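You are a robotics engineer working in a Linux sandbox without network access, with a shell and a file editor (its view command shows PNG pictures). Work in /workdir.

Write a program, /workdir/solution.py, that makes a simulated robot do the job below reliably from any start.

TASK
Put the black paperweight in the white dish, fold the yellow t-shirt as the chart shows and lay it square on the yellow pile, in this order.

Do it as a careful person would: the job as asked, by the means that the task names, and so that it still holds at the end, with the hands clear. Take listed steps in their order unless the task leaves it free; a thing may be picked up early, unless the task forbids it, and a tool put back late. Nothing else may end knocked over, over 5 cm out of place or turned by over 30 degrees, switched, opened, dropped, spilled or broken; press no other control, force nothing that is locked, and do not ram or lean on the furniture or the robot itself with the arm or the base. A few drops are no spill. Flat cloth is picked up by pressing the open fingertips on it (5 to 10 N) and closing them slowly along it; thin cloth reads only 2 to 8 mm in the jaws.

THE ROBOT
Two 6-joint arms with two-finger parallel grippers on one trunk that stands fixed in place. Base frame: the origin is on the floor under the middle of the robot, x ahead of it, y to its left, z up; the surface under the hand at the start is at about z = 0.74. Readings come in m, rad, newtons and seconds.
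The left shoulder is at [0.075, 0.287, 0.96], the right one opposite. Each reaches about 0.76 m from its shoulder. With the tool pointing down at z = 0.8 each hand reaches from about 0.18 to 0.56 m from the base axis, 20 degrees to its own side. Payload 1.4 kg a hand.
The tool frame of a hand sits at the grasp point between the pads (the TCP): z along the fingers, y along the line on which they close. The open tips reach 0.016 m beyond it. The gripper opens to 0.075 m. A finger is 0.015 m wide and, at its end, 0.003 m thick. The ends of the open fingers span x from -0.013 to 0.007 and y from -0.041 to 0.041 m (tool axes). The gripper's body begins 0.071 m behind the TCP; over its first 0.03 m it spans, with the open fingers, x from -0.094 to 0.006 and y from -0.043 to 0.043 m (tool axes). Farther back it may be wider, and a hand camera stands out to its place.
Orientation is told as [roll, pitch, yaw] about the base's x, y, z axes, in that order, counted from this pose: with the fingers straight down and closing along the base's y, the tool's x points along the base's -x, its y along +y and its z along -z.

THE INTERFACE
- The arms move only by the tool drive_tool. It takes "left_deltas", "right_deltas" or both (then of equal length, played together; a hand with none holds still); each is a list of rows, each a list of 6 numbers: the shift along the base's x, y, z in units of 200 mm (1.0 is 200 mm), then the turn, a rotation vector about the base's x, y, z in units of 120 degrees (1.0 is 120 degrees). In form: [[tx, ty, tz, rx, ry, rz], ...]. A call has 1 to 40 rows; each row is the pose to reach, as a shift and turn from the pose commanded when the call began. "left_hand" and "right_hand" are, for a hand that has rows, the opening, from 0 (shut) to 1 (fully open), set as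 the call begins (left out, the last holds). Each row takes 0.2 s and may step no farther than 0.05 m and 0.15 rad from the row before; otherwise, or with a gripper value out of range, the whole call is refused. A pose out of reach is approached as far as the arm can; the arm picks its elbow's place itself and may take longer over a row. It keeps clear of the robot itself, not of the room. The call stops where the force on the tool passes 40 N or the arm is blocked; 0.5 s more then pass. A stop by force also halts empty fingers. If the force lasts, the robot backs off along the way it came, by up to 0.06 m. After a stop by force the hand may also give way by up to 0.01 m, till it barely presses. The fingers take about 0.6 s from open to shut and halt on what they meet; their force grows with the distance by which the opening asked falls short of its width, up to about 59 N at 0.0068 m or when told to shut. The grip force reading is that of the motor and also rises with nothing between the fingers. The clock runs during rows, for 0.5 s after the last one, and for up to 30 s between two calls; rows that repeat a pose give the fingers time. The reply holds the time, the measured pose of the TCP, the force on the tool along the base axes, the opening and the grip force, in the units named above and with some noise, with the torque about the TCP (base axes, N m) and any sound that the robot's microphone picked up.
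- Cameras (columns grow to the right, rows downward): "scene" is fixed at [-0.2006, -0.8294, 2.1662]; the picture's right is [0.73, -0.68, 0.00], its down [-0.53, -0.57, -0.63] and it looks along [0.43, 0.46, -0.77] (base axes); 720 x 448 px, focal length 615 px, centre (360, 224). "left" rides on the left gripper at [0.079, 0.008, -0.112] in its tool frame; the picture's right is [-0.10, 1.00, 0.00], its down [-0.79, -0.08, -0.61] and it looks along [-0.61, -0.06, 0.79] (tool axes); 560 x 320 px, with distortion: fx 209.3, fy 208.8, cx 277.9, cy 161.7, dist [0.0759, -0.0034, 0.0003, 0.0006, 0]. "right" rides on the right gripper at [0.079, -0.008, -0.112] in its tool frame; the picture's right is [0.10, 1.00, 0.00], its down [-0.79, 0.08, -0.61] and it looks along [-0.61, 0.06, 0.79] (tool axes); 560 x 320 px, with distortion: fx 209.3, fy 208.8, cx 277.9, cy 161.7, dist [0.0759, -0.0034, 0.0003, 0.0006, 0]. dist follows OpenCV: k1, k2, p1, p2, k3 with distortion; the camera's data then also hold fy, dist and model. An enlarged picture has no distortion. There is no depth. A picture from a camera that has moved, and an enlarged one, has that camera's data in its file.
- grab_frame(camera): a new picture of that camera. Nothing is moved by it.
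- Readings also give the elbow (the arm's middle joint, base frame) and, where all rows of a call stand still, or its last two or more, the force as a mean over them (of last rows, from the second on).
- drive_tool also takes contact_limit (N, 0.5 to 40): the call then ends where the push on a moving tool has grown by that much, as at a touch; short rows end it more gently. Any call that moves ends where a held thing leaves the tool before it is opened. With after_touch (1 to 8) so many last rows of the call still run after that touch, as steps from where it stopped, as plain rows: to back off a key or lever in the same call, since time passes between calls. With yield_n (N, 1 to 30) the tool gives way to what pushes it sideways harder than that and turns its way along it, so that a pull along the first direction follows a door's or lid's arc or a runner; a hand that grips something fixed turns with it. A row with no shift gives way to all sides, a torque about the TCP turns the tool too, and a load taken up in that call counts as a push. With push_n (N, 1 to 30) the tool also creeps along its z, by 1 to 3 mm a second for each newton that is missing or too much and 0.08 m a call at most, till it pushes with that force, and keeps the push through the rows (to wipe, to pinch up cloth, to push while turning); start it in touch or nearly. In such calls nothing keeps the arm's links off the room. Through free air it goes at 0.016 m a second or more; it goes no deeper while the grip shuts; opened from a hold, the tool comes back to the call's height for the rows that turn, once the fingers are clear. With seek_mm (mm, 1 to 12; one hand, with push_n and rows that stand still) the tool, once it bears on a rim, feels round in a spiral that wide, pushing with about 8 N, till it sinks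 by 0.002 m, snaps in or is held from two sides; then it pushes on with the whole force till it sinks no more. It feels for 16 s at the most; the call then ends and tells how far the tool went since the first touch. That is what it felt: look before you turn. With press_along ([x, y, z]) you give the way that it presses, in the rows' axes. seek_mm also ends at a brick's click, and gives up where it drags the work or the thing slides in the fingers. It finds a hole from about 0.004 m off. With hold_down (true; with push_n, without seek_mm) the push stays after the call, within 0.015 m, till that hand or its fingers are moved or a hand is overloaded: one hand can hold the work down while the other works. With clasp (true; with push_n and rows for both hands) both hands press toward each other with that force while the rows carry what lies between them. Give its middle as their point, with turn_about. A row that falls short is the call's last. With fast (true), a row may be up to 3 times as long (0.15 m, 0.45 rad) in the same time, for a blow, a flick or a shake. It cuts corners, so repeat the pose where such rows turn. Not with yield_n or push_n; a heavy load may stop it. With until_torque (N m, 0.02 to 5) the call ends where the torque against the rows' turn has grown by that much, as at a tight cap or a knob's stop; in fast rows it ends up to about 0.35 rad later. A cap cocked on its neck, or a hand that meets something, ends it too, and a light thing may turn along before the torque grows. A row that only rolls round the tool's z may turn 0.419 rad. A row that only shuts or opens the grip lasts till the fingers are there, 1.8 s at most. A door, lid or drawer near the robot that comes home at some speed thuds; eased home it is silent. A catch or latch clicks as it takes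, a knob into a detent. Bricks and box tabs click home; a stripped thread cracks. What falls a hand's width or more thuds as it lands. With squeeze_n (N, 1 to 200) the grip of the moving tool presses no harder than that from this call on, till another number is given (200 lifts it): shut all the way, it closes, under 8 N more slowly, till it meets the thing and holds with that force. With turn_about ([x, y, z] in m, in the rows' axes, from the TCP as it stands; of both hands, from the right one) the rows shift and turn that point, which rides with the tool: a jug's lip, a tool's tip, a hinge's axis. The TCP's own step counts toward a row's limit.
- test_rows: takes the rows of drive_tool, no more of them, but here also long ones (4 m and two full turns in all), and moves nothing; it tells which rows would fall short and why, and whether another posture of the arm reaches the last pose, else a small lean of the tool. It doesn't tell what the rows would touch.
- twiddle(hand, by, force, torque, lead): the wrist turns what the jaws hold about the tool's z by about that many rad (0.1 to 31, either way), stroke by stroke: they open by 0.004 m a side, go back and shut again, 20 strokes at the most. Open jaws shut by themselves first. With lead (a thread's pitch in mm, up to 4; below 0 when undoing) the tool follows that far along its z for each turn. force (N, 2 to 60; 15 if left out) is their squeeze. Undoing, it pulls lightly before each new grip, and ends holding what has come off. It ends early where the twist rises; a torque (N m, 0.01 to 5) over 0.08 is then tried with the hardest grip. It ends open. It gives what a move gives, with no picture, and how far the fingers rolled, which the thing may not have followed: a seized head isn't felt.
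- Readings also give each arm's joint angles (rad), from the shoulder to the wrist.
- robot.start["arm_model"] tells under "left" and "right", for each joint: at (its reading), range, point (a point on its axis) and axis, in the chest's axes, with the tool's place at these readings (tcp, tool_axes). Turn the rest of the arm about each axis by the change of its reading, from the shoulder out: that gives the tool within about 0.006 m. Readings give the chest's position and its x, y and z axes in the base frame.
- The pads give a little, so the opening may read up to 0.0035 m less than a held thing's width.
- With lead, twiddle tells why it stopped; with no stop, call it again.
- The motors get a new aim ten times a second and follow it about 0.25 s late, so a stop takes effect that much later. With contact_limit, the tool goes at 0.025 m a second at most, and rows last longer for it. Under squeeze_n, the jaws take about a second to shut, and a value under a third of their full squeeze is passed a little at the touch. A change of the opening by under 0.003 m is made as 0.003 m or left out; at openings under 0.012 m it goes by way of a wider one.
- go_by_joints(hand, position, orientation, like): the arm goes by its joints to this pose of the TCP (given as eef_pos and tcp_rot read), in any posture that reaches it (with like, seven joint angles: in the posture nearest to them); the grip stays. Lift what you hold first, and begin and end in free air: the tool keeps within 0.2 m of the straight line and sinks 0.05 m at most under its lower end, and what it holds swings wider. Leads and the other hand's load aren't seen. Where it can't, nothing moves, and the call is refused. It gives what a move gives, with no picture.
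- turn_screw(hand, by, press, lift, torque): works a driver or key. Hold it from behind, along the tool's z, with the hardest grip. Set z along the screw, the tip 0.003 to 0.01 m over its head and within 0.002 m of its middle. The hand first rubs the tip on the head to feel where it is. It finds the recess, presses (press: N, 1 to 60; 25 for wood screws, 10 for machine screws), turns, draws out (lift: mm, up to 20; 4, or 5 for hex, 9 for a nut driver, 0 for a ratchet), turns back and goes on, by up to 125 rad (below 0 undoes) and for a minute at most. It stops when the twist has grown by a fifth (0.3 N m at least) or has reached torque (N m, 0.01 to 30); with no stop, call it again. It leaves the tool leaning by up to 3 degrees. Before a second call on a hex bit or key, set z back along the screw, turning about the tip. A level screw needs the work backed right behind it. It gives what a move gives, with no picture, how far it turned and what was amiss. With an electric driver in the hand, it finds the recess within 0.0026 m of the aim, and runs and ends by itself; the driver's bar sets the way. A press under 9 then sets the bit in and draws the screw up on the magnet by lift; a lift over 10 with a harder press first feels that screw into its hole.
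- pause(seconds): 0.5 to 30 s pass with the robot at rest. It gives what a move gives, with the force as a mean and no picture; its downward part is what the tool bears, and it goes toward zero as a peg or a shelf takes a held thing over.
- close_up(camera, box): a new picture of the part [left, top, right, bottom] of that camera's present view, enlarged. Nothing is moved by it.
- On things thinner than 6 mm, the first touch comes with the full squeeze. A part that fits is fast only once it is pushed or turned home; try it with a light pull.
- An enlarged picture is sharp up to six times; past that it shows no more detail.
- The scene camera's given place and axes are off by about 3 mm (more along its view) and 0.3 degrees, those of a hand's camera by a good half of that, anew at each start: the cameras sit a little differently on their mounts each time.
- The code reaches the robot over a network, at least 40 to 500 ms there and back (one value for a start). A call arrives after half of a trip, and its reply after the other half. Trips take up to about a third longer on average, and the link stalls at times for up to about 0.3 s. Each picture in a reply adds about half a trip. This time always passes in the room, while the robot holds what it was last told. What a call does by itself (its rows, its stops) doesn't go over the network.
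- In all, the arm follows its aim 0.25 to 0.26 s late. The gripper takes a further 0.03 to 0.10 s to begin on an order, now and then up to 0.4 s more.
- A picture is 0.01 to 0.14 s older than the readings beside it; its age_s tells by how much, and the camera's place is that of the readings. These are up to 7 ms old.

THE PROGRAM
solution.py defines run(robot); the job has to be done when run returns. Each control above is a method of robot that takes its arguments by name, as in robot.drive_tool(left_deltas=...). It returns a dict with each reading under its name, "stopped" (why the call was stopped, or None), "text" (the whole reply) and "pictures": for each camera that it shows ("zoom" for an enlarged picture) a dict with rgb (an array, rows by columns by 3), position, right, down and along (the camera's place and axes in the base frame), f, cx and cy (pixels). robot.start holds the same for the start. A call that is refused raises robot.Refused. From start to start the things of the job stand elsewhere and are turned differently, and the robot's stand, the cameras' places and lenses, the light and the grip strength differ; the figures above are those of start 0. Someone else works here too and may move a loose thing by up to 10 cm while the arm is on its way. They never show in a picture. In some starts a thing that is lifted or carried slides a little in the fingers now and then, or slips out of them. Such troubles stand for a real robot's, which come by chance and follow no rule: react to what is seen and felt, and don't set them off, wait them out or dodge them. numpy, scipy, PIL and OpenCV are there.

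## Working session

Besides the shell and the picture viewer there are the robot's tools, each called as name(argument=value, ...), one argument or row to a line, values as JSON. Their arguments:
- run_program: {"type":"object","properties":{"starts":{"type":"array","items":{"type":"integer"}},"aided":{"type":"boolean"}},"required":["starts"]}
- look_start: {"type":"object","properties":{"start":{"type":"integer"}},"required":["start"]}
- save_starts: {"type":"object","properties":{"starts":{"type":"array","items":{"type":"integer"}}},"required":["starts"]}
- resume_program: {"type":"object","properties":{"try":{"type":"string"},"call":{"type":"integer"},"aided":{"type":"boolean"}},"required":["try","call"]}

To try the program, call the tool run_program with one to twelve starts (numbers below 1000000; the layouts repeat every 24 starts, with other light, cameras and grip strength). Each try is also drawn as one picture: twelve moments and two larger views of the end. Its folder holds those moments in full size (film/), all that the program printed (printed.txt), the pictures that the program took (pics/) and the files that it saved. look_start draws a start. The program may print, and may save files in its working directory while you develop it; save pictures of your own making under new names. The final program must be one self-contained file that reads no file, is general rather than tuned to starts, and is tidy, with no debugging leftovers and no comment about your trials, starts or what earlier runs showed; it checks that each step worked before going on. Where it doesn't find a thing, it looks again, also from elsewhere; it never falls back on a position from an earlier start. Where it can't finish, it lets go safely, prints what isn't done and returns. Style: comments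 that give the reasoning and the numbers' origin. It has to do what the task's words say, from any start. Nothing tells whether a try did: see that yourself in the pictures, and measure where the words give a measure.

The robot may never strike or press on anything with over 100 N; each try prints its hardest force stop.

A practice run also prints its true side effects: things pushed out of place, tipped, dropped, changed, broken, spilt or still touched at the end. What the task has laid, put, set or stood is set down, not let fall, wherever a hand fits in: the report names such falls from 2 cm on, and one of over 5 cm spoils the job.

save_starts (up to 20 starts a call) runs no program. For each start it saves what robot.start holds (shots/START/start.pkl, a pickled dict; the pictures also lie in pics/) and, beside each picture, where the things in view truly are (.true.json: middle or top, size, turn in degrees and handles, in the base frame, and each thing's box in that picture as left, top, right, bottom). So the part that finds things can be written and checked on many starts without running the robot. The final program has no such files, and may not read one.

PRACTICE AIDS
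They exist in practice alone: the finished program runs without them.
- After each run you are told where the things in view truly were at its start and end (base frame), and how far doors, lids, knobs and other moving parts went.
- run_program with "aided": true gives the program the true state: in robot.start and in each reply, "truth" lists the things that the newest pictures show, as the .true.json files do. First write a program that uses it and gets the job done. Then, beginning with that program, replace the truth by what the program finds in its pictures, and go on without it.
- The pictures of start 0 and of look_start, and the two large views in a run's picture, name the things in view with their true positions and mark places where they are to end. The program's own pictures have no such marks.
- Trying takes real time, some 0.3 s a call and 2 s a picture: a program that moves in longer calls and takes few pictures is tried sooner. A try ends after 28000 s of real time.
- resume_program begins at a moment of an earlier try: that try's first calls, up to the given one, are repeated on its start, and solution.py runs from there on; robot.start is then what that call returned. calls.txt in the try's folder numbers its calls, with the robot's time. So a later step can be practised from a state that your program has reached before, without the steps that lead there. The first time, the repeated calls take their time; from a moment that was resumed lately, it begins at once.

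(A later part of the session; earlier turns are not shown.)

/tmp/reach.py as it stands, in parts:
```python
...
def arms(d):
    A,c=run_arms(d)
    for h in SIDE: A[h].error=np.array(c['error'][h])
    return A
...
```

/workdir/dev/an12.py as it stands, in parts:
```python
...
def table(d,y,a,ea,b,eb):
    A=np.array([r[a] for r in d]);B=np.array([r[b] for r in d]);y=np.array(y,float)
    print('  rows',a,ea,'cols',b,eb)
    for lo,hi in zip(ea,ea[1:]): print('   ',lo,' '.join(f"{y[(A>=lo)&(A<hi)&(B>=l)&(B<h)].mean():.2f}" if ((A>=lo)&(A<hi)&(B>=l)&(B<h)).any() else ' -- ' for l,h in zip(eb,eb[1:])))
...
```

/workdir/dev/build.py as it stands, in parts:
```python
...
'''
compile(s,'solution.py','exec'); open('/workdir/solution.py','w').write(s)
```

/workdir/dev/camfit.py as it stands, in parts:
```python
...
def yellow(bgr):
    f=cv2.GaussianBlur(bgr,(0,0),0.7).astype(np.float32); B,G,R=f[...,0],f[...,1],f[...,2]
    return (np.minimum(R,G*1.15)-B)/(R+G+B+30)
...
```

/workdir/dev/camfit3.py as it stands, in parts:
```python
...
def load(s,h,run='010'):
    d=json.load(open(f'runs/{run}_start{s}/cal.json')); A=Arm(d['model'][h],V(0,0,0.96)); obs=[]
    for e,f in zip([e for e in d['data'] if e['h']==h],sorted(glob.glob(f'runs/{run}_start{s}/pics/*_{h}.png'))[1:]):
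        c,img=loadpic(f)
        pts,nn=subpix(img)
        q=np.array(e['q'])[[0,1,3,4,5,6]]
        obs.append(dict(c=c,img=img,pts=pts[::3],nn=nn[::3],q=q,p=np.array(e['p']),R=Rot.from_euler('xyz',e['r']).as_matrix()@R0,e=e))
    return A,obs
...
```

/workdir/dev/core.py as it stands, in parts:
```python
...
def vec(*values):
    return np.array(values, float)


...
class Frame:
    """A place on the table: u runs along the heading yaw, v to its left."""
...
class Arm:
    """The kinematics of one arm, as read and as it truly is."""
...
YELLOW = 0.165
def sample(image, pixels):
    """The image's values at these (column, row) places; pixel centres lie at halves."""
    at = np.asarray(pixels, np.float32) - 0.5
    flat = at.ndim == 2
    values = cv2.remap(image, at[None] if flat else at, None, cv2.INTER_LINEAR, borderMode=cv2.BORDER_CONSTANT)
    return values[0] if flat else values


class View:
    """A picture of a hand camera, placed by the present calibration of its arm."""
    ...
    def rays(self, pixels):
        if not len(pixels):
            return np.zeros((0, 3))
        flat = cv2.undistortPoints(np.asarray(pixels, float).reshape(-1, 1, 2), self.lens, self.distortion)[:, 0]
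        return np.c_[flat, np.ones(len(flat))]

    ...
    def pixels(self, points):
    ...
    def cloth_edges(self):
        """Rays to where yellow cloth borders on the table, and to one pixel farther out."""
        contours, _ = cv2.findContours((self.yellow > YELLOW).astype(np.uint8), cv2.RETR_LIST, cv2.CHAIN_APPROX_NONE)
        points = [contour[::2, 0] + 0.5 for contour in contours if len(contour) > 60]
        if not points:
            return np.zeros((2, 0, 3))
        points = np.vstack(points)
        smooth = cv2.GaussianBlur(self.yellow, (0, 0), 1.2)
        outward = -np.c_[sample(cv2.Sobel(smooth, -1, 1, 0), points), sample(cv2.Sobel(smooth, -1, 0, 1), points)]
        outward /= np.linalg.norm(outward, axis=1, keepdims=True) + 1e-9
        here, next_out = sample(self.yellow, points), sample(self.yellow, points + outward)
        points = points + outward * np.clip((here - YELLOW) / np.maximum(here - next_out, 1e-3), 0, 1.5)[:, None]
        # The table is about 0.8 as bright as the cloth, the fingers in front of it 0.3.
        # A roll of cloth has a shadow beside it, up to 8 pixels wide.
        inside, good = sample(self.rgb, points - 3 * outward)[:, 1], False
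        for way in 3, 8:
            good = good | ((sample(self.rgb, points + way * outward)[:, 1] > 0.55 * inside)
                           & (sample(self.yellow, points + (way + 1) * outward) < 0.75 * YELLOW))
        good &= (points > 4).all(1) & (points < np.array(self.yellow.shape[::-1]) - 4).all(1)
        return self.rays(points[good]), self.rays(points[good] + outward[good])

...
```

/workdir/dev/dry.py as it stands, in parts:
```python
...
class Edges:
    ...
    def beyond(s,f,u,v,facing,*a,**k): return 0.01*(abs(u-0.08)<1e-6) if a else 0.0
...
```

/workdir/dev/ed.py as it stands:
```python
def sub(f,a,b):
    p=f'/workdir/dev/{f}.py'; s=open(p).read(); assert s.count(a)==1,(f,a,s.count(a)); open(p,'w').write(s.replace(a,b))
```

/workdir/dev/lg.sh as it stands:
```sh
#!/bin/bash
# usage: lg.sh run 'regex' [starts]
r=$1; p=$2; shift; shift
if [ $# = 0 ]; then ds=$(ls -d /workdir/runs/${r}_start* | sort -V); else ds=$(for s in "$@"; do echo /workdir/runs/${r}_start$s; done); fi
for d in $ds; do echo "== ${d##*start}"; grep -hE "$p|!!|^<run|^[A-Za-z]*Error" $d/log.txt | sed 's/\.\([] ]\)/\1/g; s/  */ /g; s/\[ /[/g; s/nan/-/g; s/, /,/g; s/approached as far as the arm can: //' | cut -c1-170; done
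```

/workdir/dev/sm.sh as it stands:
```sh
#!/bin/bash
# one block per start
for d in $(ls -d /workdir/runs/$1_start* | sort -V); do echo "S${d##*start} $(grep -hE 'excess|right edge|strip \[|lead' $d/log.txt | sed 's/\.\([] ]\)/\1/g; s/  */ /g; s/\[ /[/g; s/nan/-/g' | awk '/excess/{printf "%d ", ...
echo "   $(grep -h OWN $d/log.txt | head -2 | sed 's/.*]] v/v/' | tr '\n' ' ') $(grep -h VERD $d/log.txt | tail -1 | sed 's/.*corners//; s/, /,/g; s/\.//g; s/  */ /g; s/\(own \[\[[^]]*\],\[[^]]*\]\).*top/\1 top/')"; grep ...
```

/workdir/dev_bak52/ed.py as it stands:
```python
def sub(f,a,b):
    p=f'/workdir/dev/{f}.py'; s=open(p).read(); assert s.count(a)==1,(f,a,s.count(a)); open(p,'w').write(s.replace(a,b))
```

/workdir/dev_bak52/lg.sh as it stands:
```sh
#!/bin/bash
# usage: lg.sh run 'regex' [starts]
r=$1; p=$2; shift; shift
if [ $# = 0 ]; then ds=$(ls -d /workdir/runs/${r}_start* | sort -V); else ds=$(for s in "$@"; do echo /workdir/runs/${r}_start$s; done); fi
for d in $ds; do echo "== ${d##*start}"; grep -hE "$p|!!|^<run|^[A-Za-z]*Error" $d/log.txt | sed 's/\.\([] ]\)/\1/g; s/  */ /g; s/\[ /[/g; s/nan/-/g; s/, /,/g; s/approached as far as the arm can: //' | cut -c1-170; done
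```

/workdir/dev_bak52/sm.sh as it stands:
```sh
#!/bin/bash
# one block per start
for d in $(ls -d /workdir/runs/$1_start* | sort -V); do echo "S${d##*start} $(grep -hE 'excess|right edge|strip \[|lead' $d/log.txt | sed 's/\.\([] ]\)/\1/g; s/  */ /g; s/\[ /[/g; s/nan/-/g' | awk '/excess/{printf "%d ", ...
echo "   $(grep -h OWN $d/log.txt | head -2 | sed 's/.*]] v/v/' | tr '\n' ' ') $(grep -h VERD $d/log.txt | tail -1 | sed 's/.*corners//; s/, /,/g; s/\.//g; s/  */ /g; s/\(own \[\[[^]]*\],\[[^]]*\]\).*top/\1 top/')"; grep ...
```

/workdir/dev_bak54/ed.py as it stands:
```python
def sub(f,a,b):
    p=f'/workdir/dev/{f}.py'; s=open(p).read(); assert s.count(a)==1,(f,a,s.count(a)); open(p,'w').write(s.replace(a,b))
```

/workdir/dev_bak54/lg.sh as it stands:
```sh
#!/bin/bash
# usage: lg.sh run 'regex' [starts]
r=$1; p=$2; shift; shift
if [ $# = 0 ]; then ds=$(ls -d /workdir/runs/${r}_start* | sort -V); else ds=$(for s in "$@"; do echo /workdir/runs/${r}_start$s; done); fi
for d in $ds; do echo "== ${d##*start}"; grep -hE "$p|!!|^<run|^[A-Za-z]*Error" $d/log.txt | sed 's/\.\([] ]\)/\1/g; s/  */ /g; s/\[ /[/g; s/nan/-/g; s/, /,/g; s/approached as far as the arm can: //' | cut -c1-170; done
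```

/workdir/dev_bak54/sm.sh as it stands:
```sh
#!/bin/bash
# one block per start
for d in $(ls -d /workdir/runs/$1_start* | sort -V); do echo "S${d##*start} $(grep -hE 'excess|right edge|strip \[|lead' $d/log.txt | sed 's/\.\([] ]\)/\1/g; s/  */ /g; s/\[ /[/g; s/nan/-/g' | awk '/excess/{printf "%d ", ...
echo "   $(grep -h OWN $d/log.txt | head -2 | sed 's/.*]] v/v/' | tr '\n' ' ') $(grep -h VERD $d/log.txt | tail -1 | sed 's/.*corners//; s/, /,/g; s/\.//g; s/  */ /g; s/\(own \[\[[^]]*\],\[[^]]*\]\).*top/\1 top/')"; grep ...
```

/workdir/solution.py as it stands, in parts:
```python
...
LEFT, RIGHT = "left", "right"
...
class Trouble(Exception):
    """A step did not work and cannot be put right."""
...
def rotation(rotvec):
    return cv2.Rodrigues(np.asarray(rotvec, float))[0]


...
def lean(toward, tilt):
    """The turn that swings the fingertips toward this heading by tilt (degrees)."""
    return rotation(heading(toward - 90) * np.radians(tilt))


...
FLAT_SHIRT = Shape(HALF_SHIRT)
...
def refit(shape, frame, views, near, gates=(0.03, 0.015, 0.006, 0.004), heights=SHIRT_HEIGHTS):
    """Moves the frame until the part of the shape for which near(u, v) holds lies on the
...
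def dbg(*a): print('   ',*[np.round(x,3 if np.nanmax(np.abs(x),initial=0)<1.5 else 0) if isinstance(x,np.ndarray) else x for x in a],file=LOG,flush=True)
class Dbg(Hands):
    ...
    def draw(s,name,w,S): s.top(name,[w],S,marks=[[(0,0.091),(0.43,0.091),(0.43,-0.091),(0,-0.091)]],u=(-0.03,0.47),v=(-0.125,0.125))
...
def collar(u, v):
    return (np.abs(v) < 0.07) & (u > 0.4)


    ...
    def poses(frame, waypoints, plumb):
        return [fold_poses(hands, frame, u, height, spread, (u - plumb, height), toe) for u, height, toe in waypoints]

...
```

```bash
cd /workdir; dev/sm.sh 060; dev/lg.sh 060 'ends|over \[' | head -70
```

```text
S96 37 27 12 8 -5 | [80 82 72] | 23 22 16 -6 | L[71 76 79] W[150 165 174] ld -3 nk 12
   v 90 -86 v 91 -95   [[-99,-83],[101,-95],[99,89],[-109,78]] neck [106 -4] own [[80,51],[89,-32] top 33
S97 38 17 5 | [94 88 81] | 22 3 | L[84 85 72] W[177 174 164] ld -3 nk 4
   v 85 -83 v 89 -74   [[-104,-82],[96,-66],[80,90],[-117,80]] neck [89 14] own [[40,59],[54,-25] top 40
S98 47 20 18 3 | [85 83 89] | 40 9 8 9 9 3 | L[79 84 87] W[164 170 179] ld 0 nk 6
   v 77 -87 v 84 -85   [[-94,-89],[99,-84],[89,98],[-114,67]] neck [102 -2] own [[59,52],[36,-61] top 39
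<run_path>.Trouble: the shirt reaches 0.040 m past the pile's edge
S99 22 8 4 | [87 84 78] | 14 6 4 | L[79 83 81] W[166 166 161] ld 0 nk 1
   v 85 -75 v 82 -70   [[-104,-80],[105,-77],[96,85],[-112,77]] neck [103 4] own [[57,54],[62,-49] top 36
S100 15 7 3 | [84 79 83] | 39 25 -4 | L[76 71 57] W[156 169 -] ld -4 nk -6
   v 81 -87 v 99 -87   [[-115,-75],[90,-96],[101,86],[-105,84]] neck [98 -3] own [[74,36],[51,-38] top 40
S101 16 16 15 2 | [88 84 80] | 18 8 8 7 8 3 | L[85 84 85] W[171 168 172] ld -4 nk -1
   v 77 -88 v 85 -84   [[-102,-88],[105,-76],[85,95],[-113,70]] neck [100 15] own [[59,56],[55,-58] top 35
S102 33 18 3 | [88 85 86] | 19 7 8 0 | L[74 82 81] W[162 168 175] ld -2 nk 3
   v 81 -86 v 82 -83   [[-96,-84],[98,-90],[97,91],[-111,74]] neck [102 -8] own [[81,41],[66,-59] top 37
S103 -5 | [- 79 95] | 21 6 2 | L[76 78 84] W[- 164 181] ld 1 nk 3
   v 81 -82 v 84 -89   [[-102,-76],[98,-82],[91,92],[-110,83]] neck [99 6] own [[57,64],[91,-21] top 37
S104 17 16 3 | [84 83 83] | 15 -5 | L[75 80 79] W[156 165 168] ld -3 nk 2
   v 88 -79 v 88 -80   [[-96,-76],[95,-97],[106,83],[-101,81]] neck [107 -7] own [[72,39],[76,-32] top 44
S105 28 22 4 | [87 84 84] | 22 21 8 7 7 1 | L[76 83 84] W[163 168 172] ld -3 nk -3
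   v 84 -78 v 90 -82   [[-101,-76],[100,-86],[97,93],[-102,81]] neck [107 6] own [[79,49],[53,-50] top 39
S106 26 16 2 | [81 81 85] | 10 11 9 -1 | L[75 77 90] W[155 158 172] ld -2 nk 1
   v 64 -89 v 81 -91   [[-92,-73],[107,-88],[108,91],[-94,82]] neck [111 1] own [[86,44],[68,-61] top 39
S107 34 17 17 0 | [85 85 75] | 36 4 | L[84 85 95] W[170 168 175] ld 0 nk 5
   v 82 -92 v 83 -90   [[-101,-78],[105,-81],[98,95],[-112,80]] neck [105 8] own [[55,50],[55,-42] top 37
== 96
 over [0 1 1 1 3 6 7 10 10] [-2 -1 -0 1 3 4 6 7 6]
 over [0 1 0 0 1 3 4 5 4] [-1 -0 0 1 3 4 6 7 6]
 ends [-2 -1 -0 4 -2 2] print -5.8
== 97
 !![91] right hand out of reach,row 3 (row 3: the arm would meet the robot's body; short by 0.003 m and 0.0 rad)
 over [-5 -6 -4 -1 2 6 10 12 -] [-4 -3 -3 -2 -2 -1 -2 -2 -]
 over [-5 -5 -3 -2 1 3 6 7 3] [-4 -3 -3 -2 -2 -1 -2 -2 -12]
 ends [-1 - - -2 -13 -9] print 4.7
== 98
 !![75] right hand out of reach,row 17 (row 17: the arm would meet the other arm; short by 0.005 m and 0.017 rad)
 over [-6 -5 -3 -2 -0 3 5 7 6] [2 -1 -4 -4 -2 1 2 -0 -1]
 ends [-1 40 38 4 -2 3] print -2.3
<run_path>.Trouble: the shirt reaches 0.040 m past the pile's edge
== 99
 over [-7 -8 -8 -7 -7 -5 -2 -3 -7] [-7 -6 -7 -7 -6 -5 -6 -5 -5]
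 ends [-3 4 4 2 -5 -1] print 1.9
== 100
 over [3 2 -1 -1 -2 -2 -2 -3 -5] [-12 -6 -3 -1 3 7 10 13 12]
 over [1 0 -2 -2 -2 -2 -2 -3 -4] [-10 -5 -2 0 3 7 7 6 6]
 ends [4 4 -0 -5 -9 4] print 2.8
== 101
 over [-10 -10 -8 -5 -2 1 4 7 9] [-0 -2 -5 -5 -4 -3 -4 -4 -9]
 over [-10 -10 -8 -5 -2 1 3 5 4] [-1 -3 -5 -5 -4 -3 -4 -4 -10]
 ends [2 7 7 4 -7 -7] print 1.8
== 102
 over [-2 -1 -1 -1 -0 1 2 3 2] [-3 -0 -2 -0 2 3 6 7 6]
 ends [-1 0 -1 1 -4 3] print -5.9
== 103
 over [-7 -5 -3 -2 1 3 7 9 4] [-6 -7 -6 -5 -4 -3 -2 -1 -3]
 over [-7 -6 -5 -3 -2 -0 2 3 0] [-6 -6 -6 -5 -4 -3 -2 -1 -2]
 ends [-1 0 2 3 -7 -6] print 3.4
== 104
 over [-7 -7 -6 -7 -7 -7 -7 -7 -8] [-10 -9 -9 -9 -8 -4 0 3 4]
 ends [-3 -1 -3 0 -3 5] print -2.8
== 105
 over [-7 -6 -6 -6 -5 -3 -2 -1 -2] [-8 -8 -7 -7 -5 -2 1 2 3]
 ends [-2 -2 -3 5 -1 5] print 3.3
== 106
 over [-7 -6 -6 -6 -5 -3 -1 -1 -1] [-7 -6 -6 -5 -5 -3 -1 1 1]
 ends [-2 -1 -6 9 4 9] print 1.4
== 107
 over [-1 -1 -2 -1 2 5 8 11 8] [-6 -5 -5 -4 -4 -2 -1 0 -2]
 over [-1 -1 -2 -1 1 3 5 7 4] [-6 -5 -5 -4 -4 -2 -0 1 -2]
 ends [1 2 4 8 -1 3] print 6.0
```

```bash
cd /workdir; ls runs/060_start98/ | tail -12; cat > /tmp/v98.py <<'E'
import pickle,glob,sys,numpy as np,cv2,json
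src=''.join(open(f'/workdir/dev/{n}.py').read() for n in 'core see job1 job2 job3 job4'.split())
src='\n'.join(l for l in src.split('\n') if not l.rstrip().endswith('#D'))
exec(src)
d='/workdir/runs/060_start98'
f=sorted(glob.glob(d+'/*_right.pkl'))[-1]; p=pickle.load(open(f,'rb'))
arm=Arm(p['h'],p['model'],vec(0,0,0.96)); arm.error=p['error']; w=View(p['pic'],arm,p['q'],p['tcp'],p['tool'])
a=p['pic']['rgb'][...,::-1]; y=cv2.applyColorMap(np.uint8(np.clip(w.yellow/0.33,0,1)*255),cv2.COLORMAP_JET)
cv2.imwrite('/tmp/sheet.png',cv2.resize(np.hstack([a,y]),None,fx=1.4,fy=1.4))
pile=Frame(*json.load(open(d+'/cal.json'))['laid'])
for u in np.arange(-0.09,-0.17,-0.005):
    px=w.pixels(pile(u,0,0.042)[None]); print(round(u,3),sample(w.rgb,px).round(),sample(w.yellow,px).round(2))
E
python3 /tmp/v98.py
```

```text
153_right.pkl
155_pile2.png
155_right.pkl
159_laid.png
cal.json
calls.txt
film
film.png
log.txt
pics
printed.txt
solution.py
-0.09 [[232. 189.  65.]] [0.3]
-0.095 [[235. 192.  67.]] [0.3]
-0.1 [[236. 193.  68.]] [0.29]
-0.105 [[230. 187.  66.]] [0.29]
-0.11 [[220. 178.  61.]] [0.29]
-0.115 [[209. 169.  62.]] [0.28]
-0.12 [[151. 124.  61.]] [0.22]
-0.125 [[64. 56. 39.]] [0.13]
-0.13 [[53. 46. 35.]] [0.11]
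-0.135 [[42. 36. 24.]] [0.13]
-0.14 [[41. 35. 24.]] [0.12]
-0.145 [[46. 39. 25.]] [0.14]
-0.15 [[75. 62. 38.]] [0.17]
-0.155 [[77. 62. 38.]] [0.16]
-0.16 [[90. 81. 62.]] [0.1]
-0.165 [[93. 86. 70.]] [0.08]
-0.17 [[90. 84. 68.]] [0.08]
```

View /tmp/sheet.png

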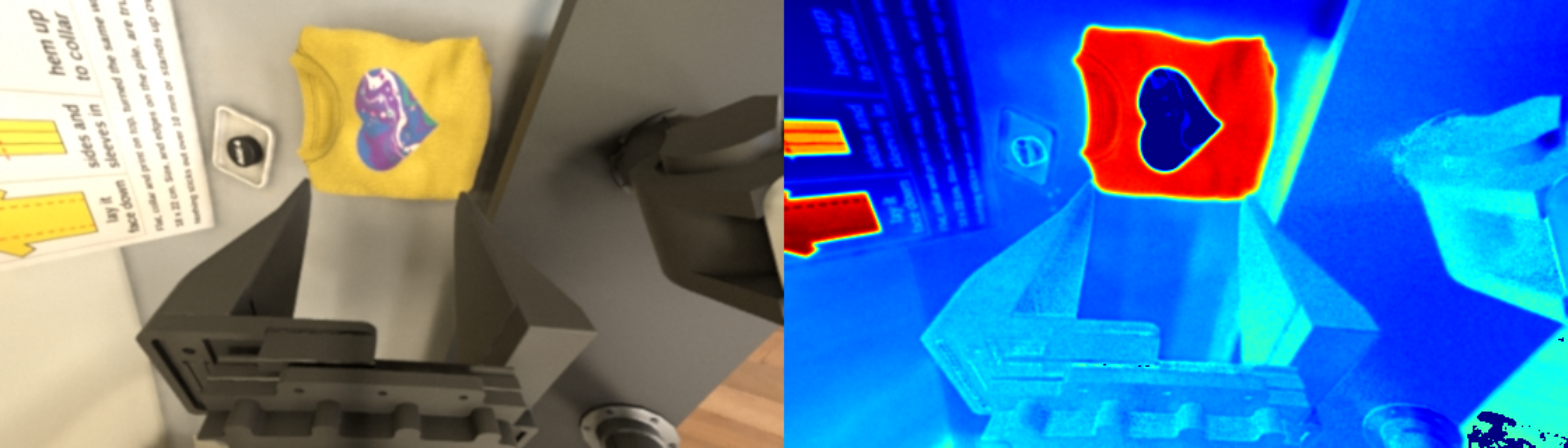

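```bash
cd /workdir; cat > /tmp/vin.py <<'E'
import pickle,glob,sys,numpy as np,cv2,json
src=''.join(open(f'/workdir/dev/{n}.py').read() for n in 'core see job1 job2 job3 job4'.split())
src='\n'.join(l for l in src.split('\n') if not l.rstrip().endswith('#D'))
src=src.replace("        return self.rays(points[good]), self","        self.ins=sample(self.yellow,points-3*outward)[good] if good.any() else np.zeros(0)\n        return self.rays(points[good]), self")
exec(src)
for d in sorted(glob.glob('/workdir/runs/060_start*')+glob.glob('/workdir/runs/05[234]_start*')):
    A=[];worst=0;arms={}
    for f in sorted(glob.glob(d+'/*.pkl'))[::2]:
        p=pickle.load(open(f,'rb'))
        arm=arms.get(p['h']) or arms.setdefault(p['h'],Arm(p['h'],p['model'],vec(0,0,0.96))); arm.error=p['error']; w=View(p['pic'],arm,p['q'],p['tcp'],p['tool'])
        if hasattr(w,'ins') and len(w.ins)>30: A.append(w.ins); worst=max(worst,(w.ins<0.2).mean())
    if A:
        A=np.concatenate(A); print(d[-12:],np.percentile(A,[1,5,25,50]).round(3),(A<0.2).mean().round(3),round(worst,2))
E
python3 /tmp/vin.py
```

```text
/052_start24 [0.17  0.222 0.255 0.27 ] 0.028 0.26
/052_start25 [0.121 0.228 0.262 0.274] 0.037 0.34
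/052_start26 [0.163 0.227 0.26  0.273] 0.03 0.18
/052_start27 [0.137 0.234 0.266 0.276] 0.029 0.19
/052_start28 [0.099 0.172 0.26  0.275] 0.086 0.48
/052_start29 [0.172 0.213 0.246 0.259] 0.036 0.29
/052_start30 [0.185 0.234 0.262 0.277] 0.024 0.21
/052_start31 [0.131 0.206 0.258 0.272] 0.045 0.3
/052_start32 [0.144 0.208 0.262 0.277] 0.044 0.39
/052_start33 [0.165 0.221 0.258 0.272] 0.038 0.33
/052_start34 [0.178 0.211 0.252 0.267] 0.041 0.29
/052_start35 [0.169 0.223 0.256 0.272] 0.034 0.36
/053_start48 [0.176 0.209 0.24  0.257] 0.037 0.26
/053_start49 [0.174 0.22  0.256 0.272] 0.031 0.35
/053_start50 [0.177 0.195 0.226 0.25 ] 0.068 0.37
/053_start51 [0.176 0.231 0.261 0.274] 0.031 0.29
/053_start52 [0.103 0.173 0.264 0.279] 0.089 0.44
/053_start53 [0.186 0.215 0.247 0.261] 0.033 0.21
/053_start54 [0.196 0.234 0.259 0.275] 0.013 0.14
/053_start55 [0.111 0.185 0.26  0.275] 0.066 0.47
/053_start56 [0.181 0.235 0.265 0.278] 0.027 0.27
/053_start57 [0.142 0.22  0.258 0.271] 0.043 0.35
/053_start58 [0.167 0.205 0.239 0.255] 0.044 0.32
/053_start59 [0.117 0.229 0.266 0.279] 0.035 0.27
/054_start72 [0.183 0.237 0.263 0.275] 0.021 0.27
/054_start73 [0.191 0.218 0.251 0.269] 0.024 0.24
/054_start74 [0.157 0.224 0.26  0.274] 0.036 0.28
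/054_start75 [0.157 0.231 0.264 0.277] 0.032 0.28
/054_start76 [0.167 0.212 0.264 0.277] 0.042 0.36
/054_start77 [0.17  0.207 0.25  0.265] 0.042 0.36
/054_start78 [0.162 0.233 0.26  0.272] 0.019 0.13
/054_start79 [0.17  0.213 0.248 0.262] 0.041 0.33
/054_start80 [0.184 0.217 0.254 0.27 ] 0.028 0.29
/054_start81 [0.144 0.21  0.265 0.279] 0.042 0.33
/054_start82 [0.174 0.216 0.262 0.277] 0.04 0.32
/054_start83 [0.104 0.205 0.259 0.272] 0.046 0.34
060_start100 [0.166 0.2   0.256 0.271] 0.051 0.36
060_start101 [0.186 0.223 0.249 0.262] 0.022 0.24
060_start102 [0.127 0.215 0.255 0.269] 0.04 0.24
060_start103 [0.142 0.18  0.255 0.268] 0.062 0.48
060_start104 [0.169 0.211 0.244 0.26 ] 0.038 0.32
060_start105 [0.137 0.228 0.258 0.27 ] 0.033 0.34
060_start106 [0.175 0.228 0.262 0.275] 0.038 0.3
060_start107 [0.179 0.233 0.264 0.277] 0.026 0.29
/060_start96 [0.18  0.231 0.26  0.274] 0.028 0.23
/060_start97 [0.116 0.198 0.27  0.285] 0.053 0.38
/060_start98 [0.156 0.212 0.261 0.275] 0.042 0.3
/060_start99 [0.13  0.218 0.257 0.27 ] 0.037 0.27
```

```bash
cd /workdir; cat > /tmp/vin2.py <<'E'
import pickle,glob,sys,numpy as np,cv2,json
src=''.join(open(f'/workdir/dev/{n}.py').read() for n in 'core see job1 job2 job3 job4'.split())
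src='\n'.join(l for l in src.split('\n') if not l.rstrip().endswith('#D'))
src=src.replace("        return self.rays(points[good]), self","        self.pp=points[good]; self.ins=sample(self.yellow,points-3*outward)[good] if good.any() else np.zeros(0)\n        return self.rays(points[good]), self")
exec(src)
ims=[]
for d in ['052_start28','053_start50','053_start52','060_start103','060_start97','060_start98']:
    L=[];arms={}
    for f in sorted(glob.glob('/workdir/runs/'+d+'/*.pkl')):
        p=pickle.load(open(f,'rb'))
        arm=arms.get(p['h']) or arms.setdefault(p['h'],Arm(p['h'],p['model'],vec(0,0,0.96))); arm.error=p['error']; w=View(p['pic'],arm,p['q'],p['tcp'],p['tool'])
        if hasattr(w,'ins') and len(w.ins)>30: L.append(((w.ins<0.2).mean(),f,w))
    L.sort(key=lambda a:-a[0])
    for s,f,w in (L[0],L[5]):
        im=np.ascontiguousarray(np.clip(w.rgb[...,::-1],0,255).astype(np.uint8))
        for q,i in zip(w.pp,w.ins): cv2.circle(im,(int(q[0]),int(q[1])),1,(0,0,255) if i<0.2 else (0,160,0),-1)
        cv2.putText(im,f[-22:],(5,312),0,0.5,(255,255,255)); ims.append(im)
cv2.imwrite('/tmp/sheet.png',np.vstack([np.hstack(ims[i:i+3]) for i in range(0,12,3)]))
E
python3 /tmp/vin2.py
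```

```text
(no output)
```

View /tmp/sheet.png

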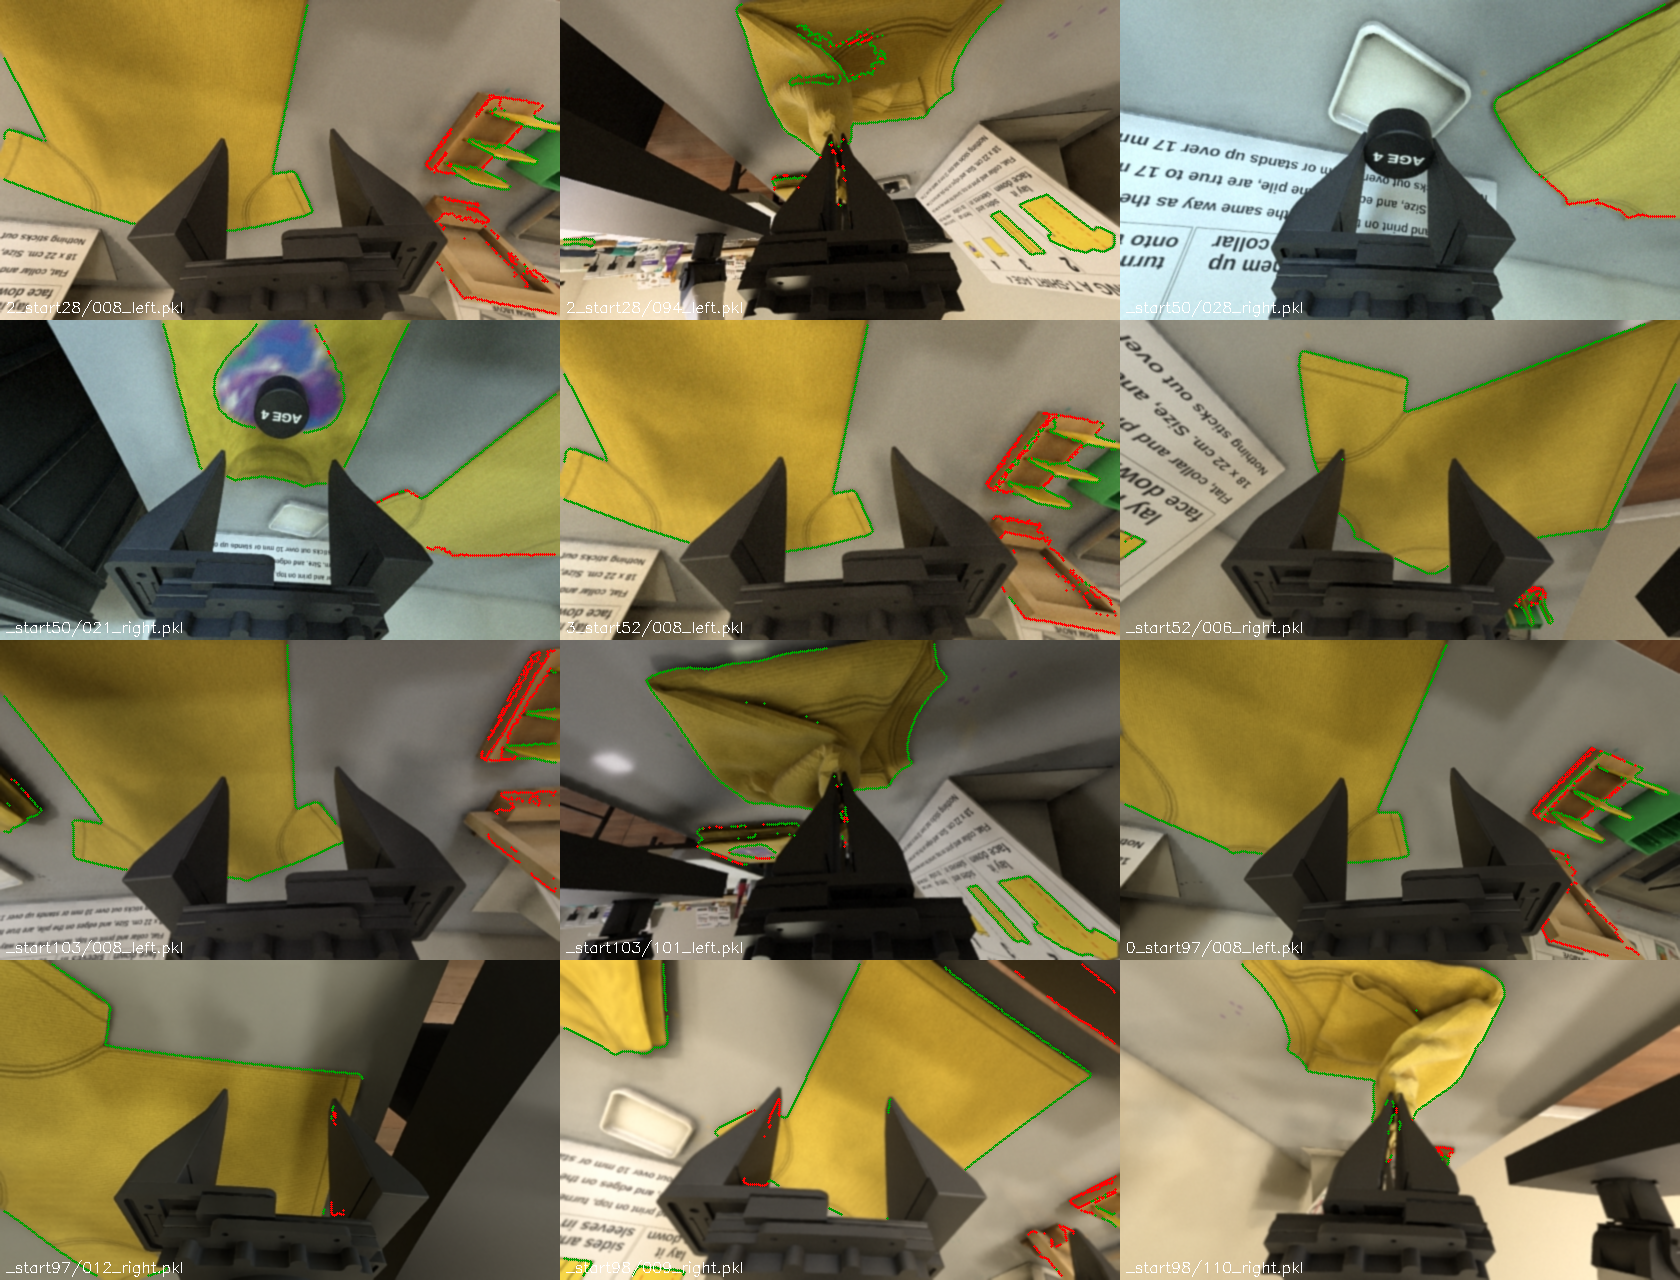

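```bash
cd /workdir; cat > /tmp/vin3.py <<'E'
import pickle,glob,sys,numpy as np,cv2,json
R=[]
for d in sorted(glob.glob('/workdir/runs/060_start*')+glob.glob('/workdir/runs/05[234]_start*')):
  for h in 'left','right':
    A=[]
    for f in sorted(glob.glob(d+f'/*{h}.pkl'))[::2]:
        p=pickle.load(open(f,'rb')); rgb=cv2.GaussianBlur(p['pic']['rgb'].astype(np.float32),(0,0),0.7); r,g,b=cv2.split(rgb)
        y=(np.minimum(r,1.15*g)-b)/(r+g+b+30); y0=y.copy(); y[g<0.72*r]=0
        c=y>0.165
        rest=(y0<0.165); rest&=g>np.median(g[rest])
        if c.mean()>0.02: A.append([np.median(y[c]),np.median(y0[rest]),np.median(y0[y0<0.165])])
    if A:
        A=np.array(A); R.append((np.median(A[:,1]),d[-3:],h,A[:,0].min(),np.median(A[:,0]),A[:,1].min(),A[:,1].max(),(A[:,0]-A[:,1]).min(),np.median(A[:,0]-A[:,1]),(A[:,0]-A[:,1]).max(),np.median(A[:,2])))
R.sort()
for r in R[:10]+R[10:-10:8]+R[-10:]: print(r[1],r[2][0],'bg %.3f [%.3f %.3f] all %.3f'%(r[0],r[5],r[6],r[10]),'cloth %.3f min %.3f'%(r[4],r[3]),'diff %.3f %.3f %.3f'%r[7:10])
E
python3 /tmp/vin3.py
```

```text
t50 r bg -0.027 [-0.045 0.001] all -0.025 cloth 0.232 min 0.214 diff 0.249 0.261 0.282
104 l bg -0.011 [-0.014 -0.005] all 0.003 cloth 0.258 min 0.249 diff 0.255 0.268 0.283
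t48 l bg -0.009 [-0.015 -0.003] all 0.004 cloth 0.252 min 0.247 diff 0.255 0.261 0.283
t79 r bg -0.003 [-0.005 0.016] all -0.004 cloth 0.265 min 0.261 diff 0.258 0.267 0.282
t58 r bg -0.001 [-0.012 0.018] all -0.002 cloth 0.249 min 0.239 diff 0.231 0.251 0.267
t79 l bg -0.000 [-0.013 0.002] all 0.007 cloth 0.268 min 0.262 diff 0.262 0.267 0.281
t34 l bg 0.001 [-0.006 0.003] all 0.013 cloth 0.271 min 0.264 diff 0.263 0.269 0.277
t49 r bg 0.006 [-0.013 0.022] all 0.007 cloth 0.261 min 0.243 diff 0.251 0.260 0.280
t77 l bg 0.007 [0.001 0.016] all 0.021 cloth 0.270 min 0.266 diff 0.256 0.264 0.269
104 r bg 0.007 [0.004 0.031] all 0.007 cloth 0.260 min 0.234 diff 0.228 0.251 0.264
t58 l bg 0.009 [0.000 0.012] all 0.020 cloth 0.268 min 0.265 diff 0.255 0.258 0.267
t53 r bg 0.015 [0.003 0.030] all 0.016 cloth 0.260 min 0.232 diff 0.229 0.245 0.264
102 l bg 0.022 [0.017 0.028] all 0.036 cloth 0.287 min 0.285 diff 0.257 0.266 0.271
t34 r bg 0.024 [0.011 0.045] all 0.023 cloth 0.283 min 0.274 diff 0.241 0.257 0.277
107 l bg 0.032 [0.021 0.033] all 0.041 cloth 0.291 min 0.289 diff 0.256 0.261 0.271
103 r bg 0.033 [0.024 0.051] all 0.035 cloth 0.273 min 0.269 diff 0.218 0.240 0.250
t76 l bg 0.038 [0.036 0.041] all 0.049 cloth 0.290 min 0.288 diff 0.249 0.251 0.257
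105 l bg 0.044 [0.038 0.047] all 0.057 cloth 0.285 min 0.281 diff 0.235 0.241 0.248
t32 l bg 0.051 [0.046 0.052] all 0.065 cloth 0.289 min 0.284 diff 0.232 0.241 0.244
t98 l bg 0.060 [0.053 0.062] all 0.072 cloth 0.299 min 0.297 diff 0.236 0.240 0.248
t75 r bg 0.071 [0.052 0.091] all 0.072 cloth 0.283 min 0.265 diff 0.194 0.211 0.240
t27 r bg 0.073 [0.058 0.089] all 0.075 cloth 0.287 min 0.274 diff 0.205 0.213 0.244
t52 l bg 0.073 [0.071 0.076] all 0.082 cloth 0.299 min 0.297 diff 0.224 0.225 0.231
t59 r bg 0.073 [0.055 0.090] all 0.077 cloth 0.285 min 0.270 diff 0.196 0.211 0.245
t98 r bg 0.073 [0.054 0.088] all 0.077 cloth 0.282 min 0.270 diff 0.204 0.210 0.237
t27 l bg 0.075 [0.071 0.076] all 0.088 cloth 0.300 min 0.293 diff 0.216 0.225 0.231
t81 r bg 0.075 [0.067 0.093] all 0.078 cloth 0.292 min 0.263 diff 0.189 0.211 0.235
t28 l bg 0.076 [0.073 0.080] all 0.087 cloth 0.292 min 0.289 diff 0.211 0.214 0.220
102 r bg 0.079 [0.058 0.101] all 0.079 cloth 0.271 min 0.251 diff 0.170 0.192 0.211
t83 r bg 0.079 [0.064 0.098] all 0.079 cloth 0.278 min 0.266 diff 0.175 0.200 0.220
```

```bash
cd /workdir; cp -r dev dev_bak60; cd dev; cat > /tmp/e1.py <<'E'
from ed import sub
sub('core','''# Lack of blue, as a share of the brightness: about 0.28 on the cloth and under 0.08 on
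# the table, whatever the light. The cloth's edge is half way.
''','''# Lack of blue, as a share of the brightness: about 0.28 on the cloth and 0.05 on the
# table. The cloth's edge is half way.
''')
sub('core','''        self.yellow[green < 0.72 * red] = 0  # brown wood is no cloth
''','''        # A colour cast shows in all that is not cloth, and a third as much in the cloth.
        self.yellow -= 0.67 * (np.median(self.yellow[self.yellow < YELLOW]) - 0.05)
        self.yellow[green < 0.72 * red] = 0  # brown wood is no cloth
''')
sub('core','''        good &= (points > 4).all(1) &''','''        # Pale wood and glints on the fingers are only just yellow.
        good &= sample(self.yellow, points - 3 * outward) > 1.2 * YELLOW
        good &= (points > 4).all(1) &''')
sub('job2','''# At the hem each side is folded in 0.01 m farther than the chart's 0.18 m ask for: that end
# spreads again as it is turned over, and has to stay hidden under the upper half.
HALF_WIDTH = 0.08
''','''# At the hem each side is folded in 0.008 m farther than the chart's 0.18 m ask for: that end
# spreads again as it is turned over, and has to stay hidden under the upper half.
HALF_WIDTH = 0.082
''')
sub('job4','''            # The chart lets nothing stick out over 0.01 m, and the shirt is a little narrower than the pile.
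            if np.nanmax(past[side]) < 0.008:''','''            # The chart lets nothing stick out over 0.01 m.
            if np.nanmax(past[side]) < 0.009:''')
E
python3 /tmp/e1.py 2>&1 || PYTHONPATH=. python3 /tmp/e1.py
cat > /tmp/cmp.py <<'E'
import pickle,glob,sys,numpy as np,cv2,json
def load(dv):
    src=''.join(open(f'/workdir/{dv}/{n}.py').read() for n in 'core see job1 job2 job3 job4'.split())
    src='\n'.join(l for l in src.split('\n') if not l.rstrip().endswith('#D')); G={}; exec(src,G); return G
O,N=load('dev_bak60'),load('dev')
for d in ['053_start50','060_start98','060_start102','060_start104','054_start83','054_start79','052_start28']:
    out=[]; fs=sorted(glob.glob('/workdir/runs/'+d+'/*.pkl')); cal=json.load(open('/workdir/runs/'+d+'/cal.json'))
    for G in O,N:
        arms={}; views=[]
        for f in fs[:8]+fs[-3:]:
            p=pickle.load(open(f,'rb')); arm=arms.get(p['h']) or arms.setdefault(p['h'],G['Arm'](p['h'],p['model'],np.array([0,0,0.96])))
            arm.error=np.array(cal['error'][p['h']]); views.append(G['View'](p['pic'],arm,p['q'],p['tcp'],p['tool']))
        pile=G['Frame'](*cal['laid']); e=G['Edges']([views[-1]],G['TOP_SHIRT_HEIGHTS'])
        ends=[e.beyond(pile,u,v,fa) for u,fa in ((-0.112,180),(0.106,0)) for v in (-0.05,0,0.05)]
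        po=G['print_offset'](views[-1],pile)
        S,c=G['calibrate'](views[:8],G['Frame'](*cal['S']),(0.025,0.01,0.005))
        print(d,(S.origin[:2]*1e3).round(1),round(S.yaw,2),c,(np.array(ends)*1e3).round(),round(po*1e3,1))
E
python3 /tmp/cmp.py
```

```text
Traceback (most recent call last):
  File "/tmp/e1.py", line 1, in <module>
    from ed import sub
ModuleNotFoundError: No module named 'ed'
053_start50 [177.7 162. ] -1.09 [162, 180, 250, 332, 206, 176, 147, 219] [-2. -1. nan -6. -1.  2.] -10.5
053_start50 [177.4 161.4] -1.1 [161, 186, 249, 332, 209, 173, 149, 224] [-0.  1. -5. -4.  0.  4.] -10.6
060_start98 [175.4 161.6] -1.2 [221, 203, 255, 348, 209, 247, 203, 233] [-1. 40. 38.  4. -2.  3.] -2.2
060_start98 [175.8 162.3] -1.18 [189, 205, 254, 341, 208, 236, 187, 225] [-2. nan nan  4. -3.  2.] -2.4
060_start102 [218.6 146.8] 2.02 [283, 170, 260, 404, 218, 294, 245, 273] [-1.  0. -1.  0. -4.  3.] -6.2
060_start102 [218.5 147.4] 2.04 [282, 169, 259, 405, 218, 285, 249, 266] [-2. -0. -1. -1. -5.  2.] -6.2
060_start104 [264.8 124.5] -1.21 [347, 207, 266, 349, 221, 288, 252, 290] [-3. -1. -3. -0. -3.  4.] -2.6
060_start104 [264.5 124.4] -1.18 [351, 207, 271, 348, 220, 290, 253, 288] [-2.  0. -2.  1. -2.  5.] -2.6
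054_start83 [193.2 144.3] 0.29 [252, 182, 257, 320, 213, 248, 228, 231] [ 1.  2.  1.  3. -1.  5.] -7.9
054_start83 [193.2 144.7] 0.31 [255, 182, 257, 323, 213, 247, 226, 222] [-0.  1. -0.  2. -2.  4.] -7.8
054_start79 [174.3  24. ] 1.37 [278, 304, 303, 290, 275, 248, 330, 285] [-2.  1. nan  6.  2.  7.] 2.2
054_start79 [173.9  23.8] 1.38 [279, 307, 301, 295, 278, 247, 332, 286] [-1.  2. nan  7.  3.  9.] 2.1
052_start28 [214.   84.8] 0.82 [343, 279, 276, 395, 285, 304, 327, 293] [nan nan nan -0. -4.  2.] 2.1
052_start28 [214.3  84.6] 0.83 [343, 279, 275, 395, 288, 294, 315, 291] [nan nan nan -1. -5.  1.] 2.2
```

```bash
cd /workdir/dev; cat > head.txt <<'E'
"""Puts the paperweight in the dish, folds the t-shirt and lays it on the pile.

The arms are soft and read a few degrees off, so the program first fits each arm's
errors to the flat shirt's outline, and from then on moves true fingertip poses.
Then, as the chart shows:

1. The right hand takes the paperweight off the pile and sets it in the dish.
2. One hand draws each sleeve over, while the other watches the side come in.
3. Both hands bring the hem up to the collar.
4. The shirt is turned half round on the table, lifted by its fold and laid over onto
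   the pile, where what sticks out is pushed in.

Each step begins with a fresh look, which also checks the step before it.
Lengths are in m, forces in N, and angles in degrees unless a joint's.
"""
E
cat > final.py <<'E'
"""Builds the tidy solution.py."""
import re,ast,sys
s=open('/workdir/dev/head.txt').read()+''.join(open(f'/workdir/dev/{n}.py').read() for n in 'core see job1 job2 job3 job4 job5'.split())
out=[]
for l in s.split('\n'):
    if l.rstrip().endswith('#D'): continue
    if l.rstrip().endswith('#T'):
        l,n=re.subn(r", tag='\w+'(\*\(share==1\))?",'',l); assert n==1,l
        l=l.rstrip()[:-2].rstrip()
    out.append(l)
s='\n'.join(out)
assert 'dbg' not in s and 'tag=' not in s
t=ast.parse(s)
names={n.id for n in ast.walk(t) if isinstance(n,ast.Name) and isinstance(n.ctx,ast.Load)}|{n.attr for n in ast.walk(t) if isinstance(n,ast.Attribute) and isinstance(n.ctx,ast.Load)}
for n in ast.walk(t):
    if isinstance(n,(ast.FunctionDef,ast.ClassDef)) and n.name not in names and not n.name.startswith('__'): print('unused def',n.name)
    if isinstance(n,ast.Name) and isinstance(n.ctx,ast.Store) and n.id not in names and n.id!='_': print('unused name',n.id)
    if isinstance(n,ast.alias) and (n.asname or n.name) not in names: print('unused import',n.name)
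    if isinstance(n,ast.Attribute) and isinstance(n.ctx,ast.Store) and n.attr not in names: print('unused attr',n.attr)
    if isinstance(n,ast.FunctionDef):
        loads={m.id for m in ast.walk(n) if isinstance(m,ast.Name) and isinstance(m.ctx,ast.Load)}
        for m in ast.walk(n):
            if isinstance(m,ast.Name) and isinstance(m.ctx,ast.Store) and m.id not in loads and m.id!='_': print('unused local',n.name,m.id)
        for a in n.args.args:
            if a.arg not in loads and a.arg!='self': print('unused arg',n.name,a.arg)
for i,l in enumerate(out):
    if len(l)>125: print('long',i+1,len(l),l.strip()[:60])
open(sys.argv[1] if len(sys.argv)>1 else '/workdir/solution.py','w').write(s); print(len(out),'lines')
E
python3 final.py; cd ..; python3 -c "import solution"; python3 dev/dry.py 3 6
```

```text
unused arg everywhere v
unused local fold_sides share
unused def run
long 695 129 for u, v, height, turn, tilt in (0.27, 0.19, 0.13, -40, 0), 
long 1276 127 turns = {LEFT: lean(frame.yaw - 90, toe + twist), RIGHT: rot
1437 lines
[0.26 0.02 0.82] [ 0.4  -0.35 -1.07] [ 0.63 -0.38] ['shift/let_go r 9', 'shift/let_go r 13', 'travel/park r 13', 'travel/wipe l 16']
[0.26 0.1  0.17] [ 0.41 -0.26  1.39] [ 0.67 -0.16] ['shift/let_go r 12', 'travel/park r 12']
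[ 0.29  0.15 -2.07] [ 0.4  -0.33  7.58] [ 0.61 -0.34] ['shift/let_go r 9', 'shift/let_go r 12', 'travel/park r 13']
[0.18 0.02 2.73] [ 0.3  -0.3   3.31] [ 0.52 -0.4 ] ['shift/let_go r 10', 'travel/park r 10', 'travel/look_at r 17']
[0.25 0.22 1.3 ] [ 0.36 -0.26  3.87] [ 0.61 -0.36] ['shift/let_go r 10', 'shift/let_go r 13', 'travel/park r 13']
[ 0.24 -0.01  3.2 ] [ 0.36 -0.33  4.14] [ 0.63 -0.39] ['shift/let_go r 10', 'travel/park r 10', 'travel/wipe l 27']
```

```bash
cd /workdir/dev; cat > /tmp/e2.py <<'E'
from ed import sub
sub('job1','''            for u, v, height, turn, tilt in (0.27, 0.19, 0.13, -40, 0), (0.12, 0.15, 0.16, 30, -5), (0.09, 0.16, 0.09, -40, -10):
''','''            for u, v, height, turn, tilt in SURVEY:
''')
sub('job1','''            # Other heights, headings and tilts tell the joints' errors apart.
''','')
sub('job1','''def survey(hands):''','''# Places over the shirt (u, v, height), turns and tilts: unlike views tell the joints' errors apart.
SURVEY = (0.27, 0.19, 0.13, -40, 0), (0.12, 0.15, 0.16, 30, -5), (0.09, 0.16, 0.09, -40, -10)


def survey(hands):''')
sub('job4','''        turns = {LEFT: lean(frame.yaw - 90, toe + twist), RIGHT: rotation(''','''        turns = {LEFT: lean(frame.yaw - 90, toe + twist),
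                 RIGHT: rotation(''')
sub('job2','''    shirt, share = refit(FLAT_SHIRT, shirt, views, lambda u, v: v > -0.04)
''','''    shirt, _ = refit(FLAT_SHIRT, shirt, views, lambda u, v: v > -0.04)
''')
sub('job2','''    dbg('right edge',(edge*1e3).round(),round(share,2)); hands.draw('a',views[0],shirt)  #D
''','''    dbg('right edge',(edge*1e3).round(),0); hands.draw('a',views[0],shirt)  #D
    # Still out, it would lie 0.167 m from the middle.
    if np.mean(edge > 0.14) > 0.5:
        raise Trouble("the first side did not stay folded in")
''')
E
PYTHONPATH=. python3 /tmp/e2.py; python3 final.py; cd ..; python3 -c "import solution"; cp solution.py final_061.py
```

```text
unused arg everywhere v
unused def run
1444 lines
```

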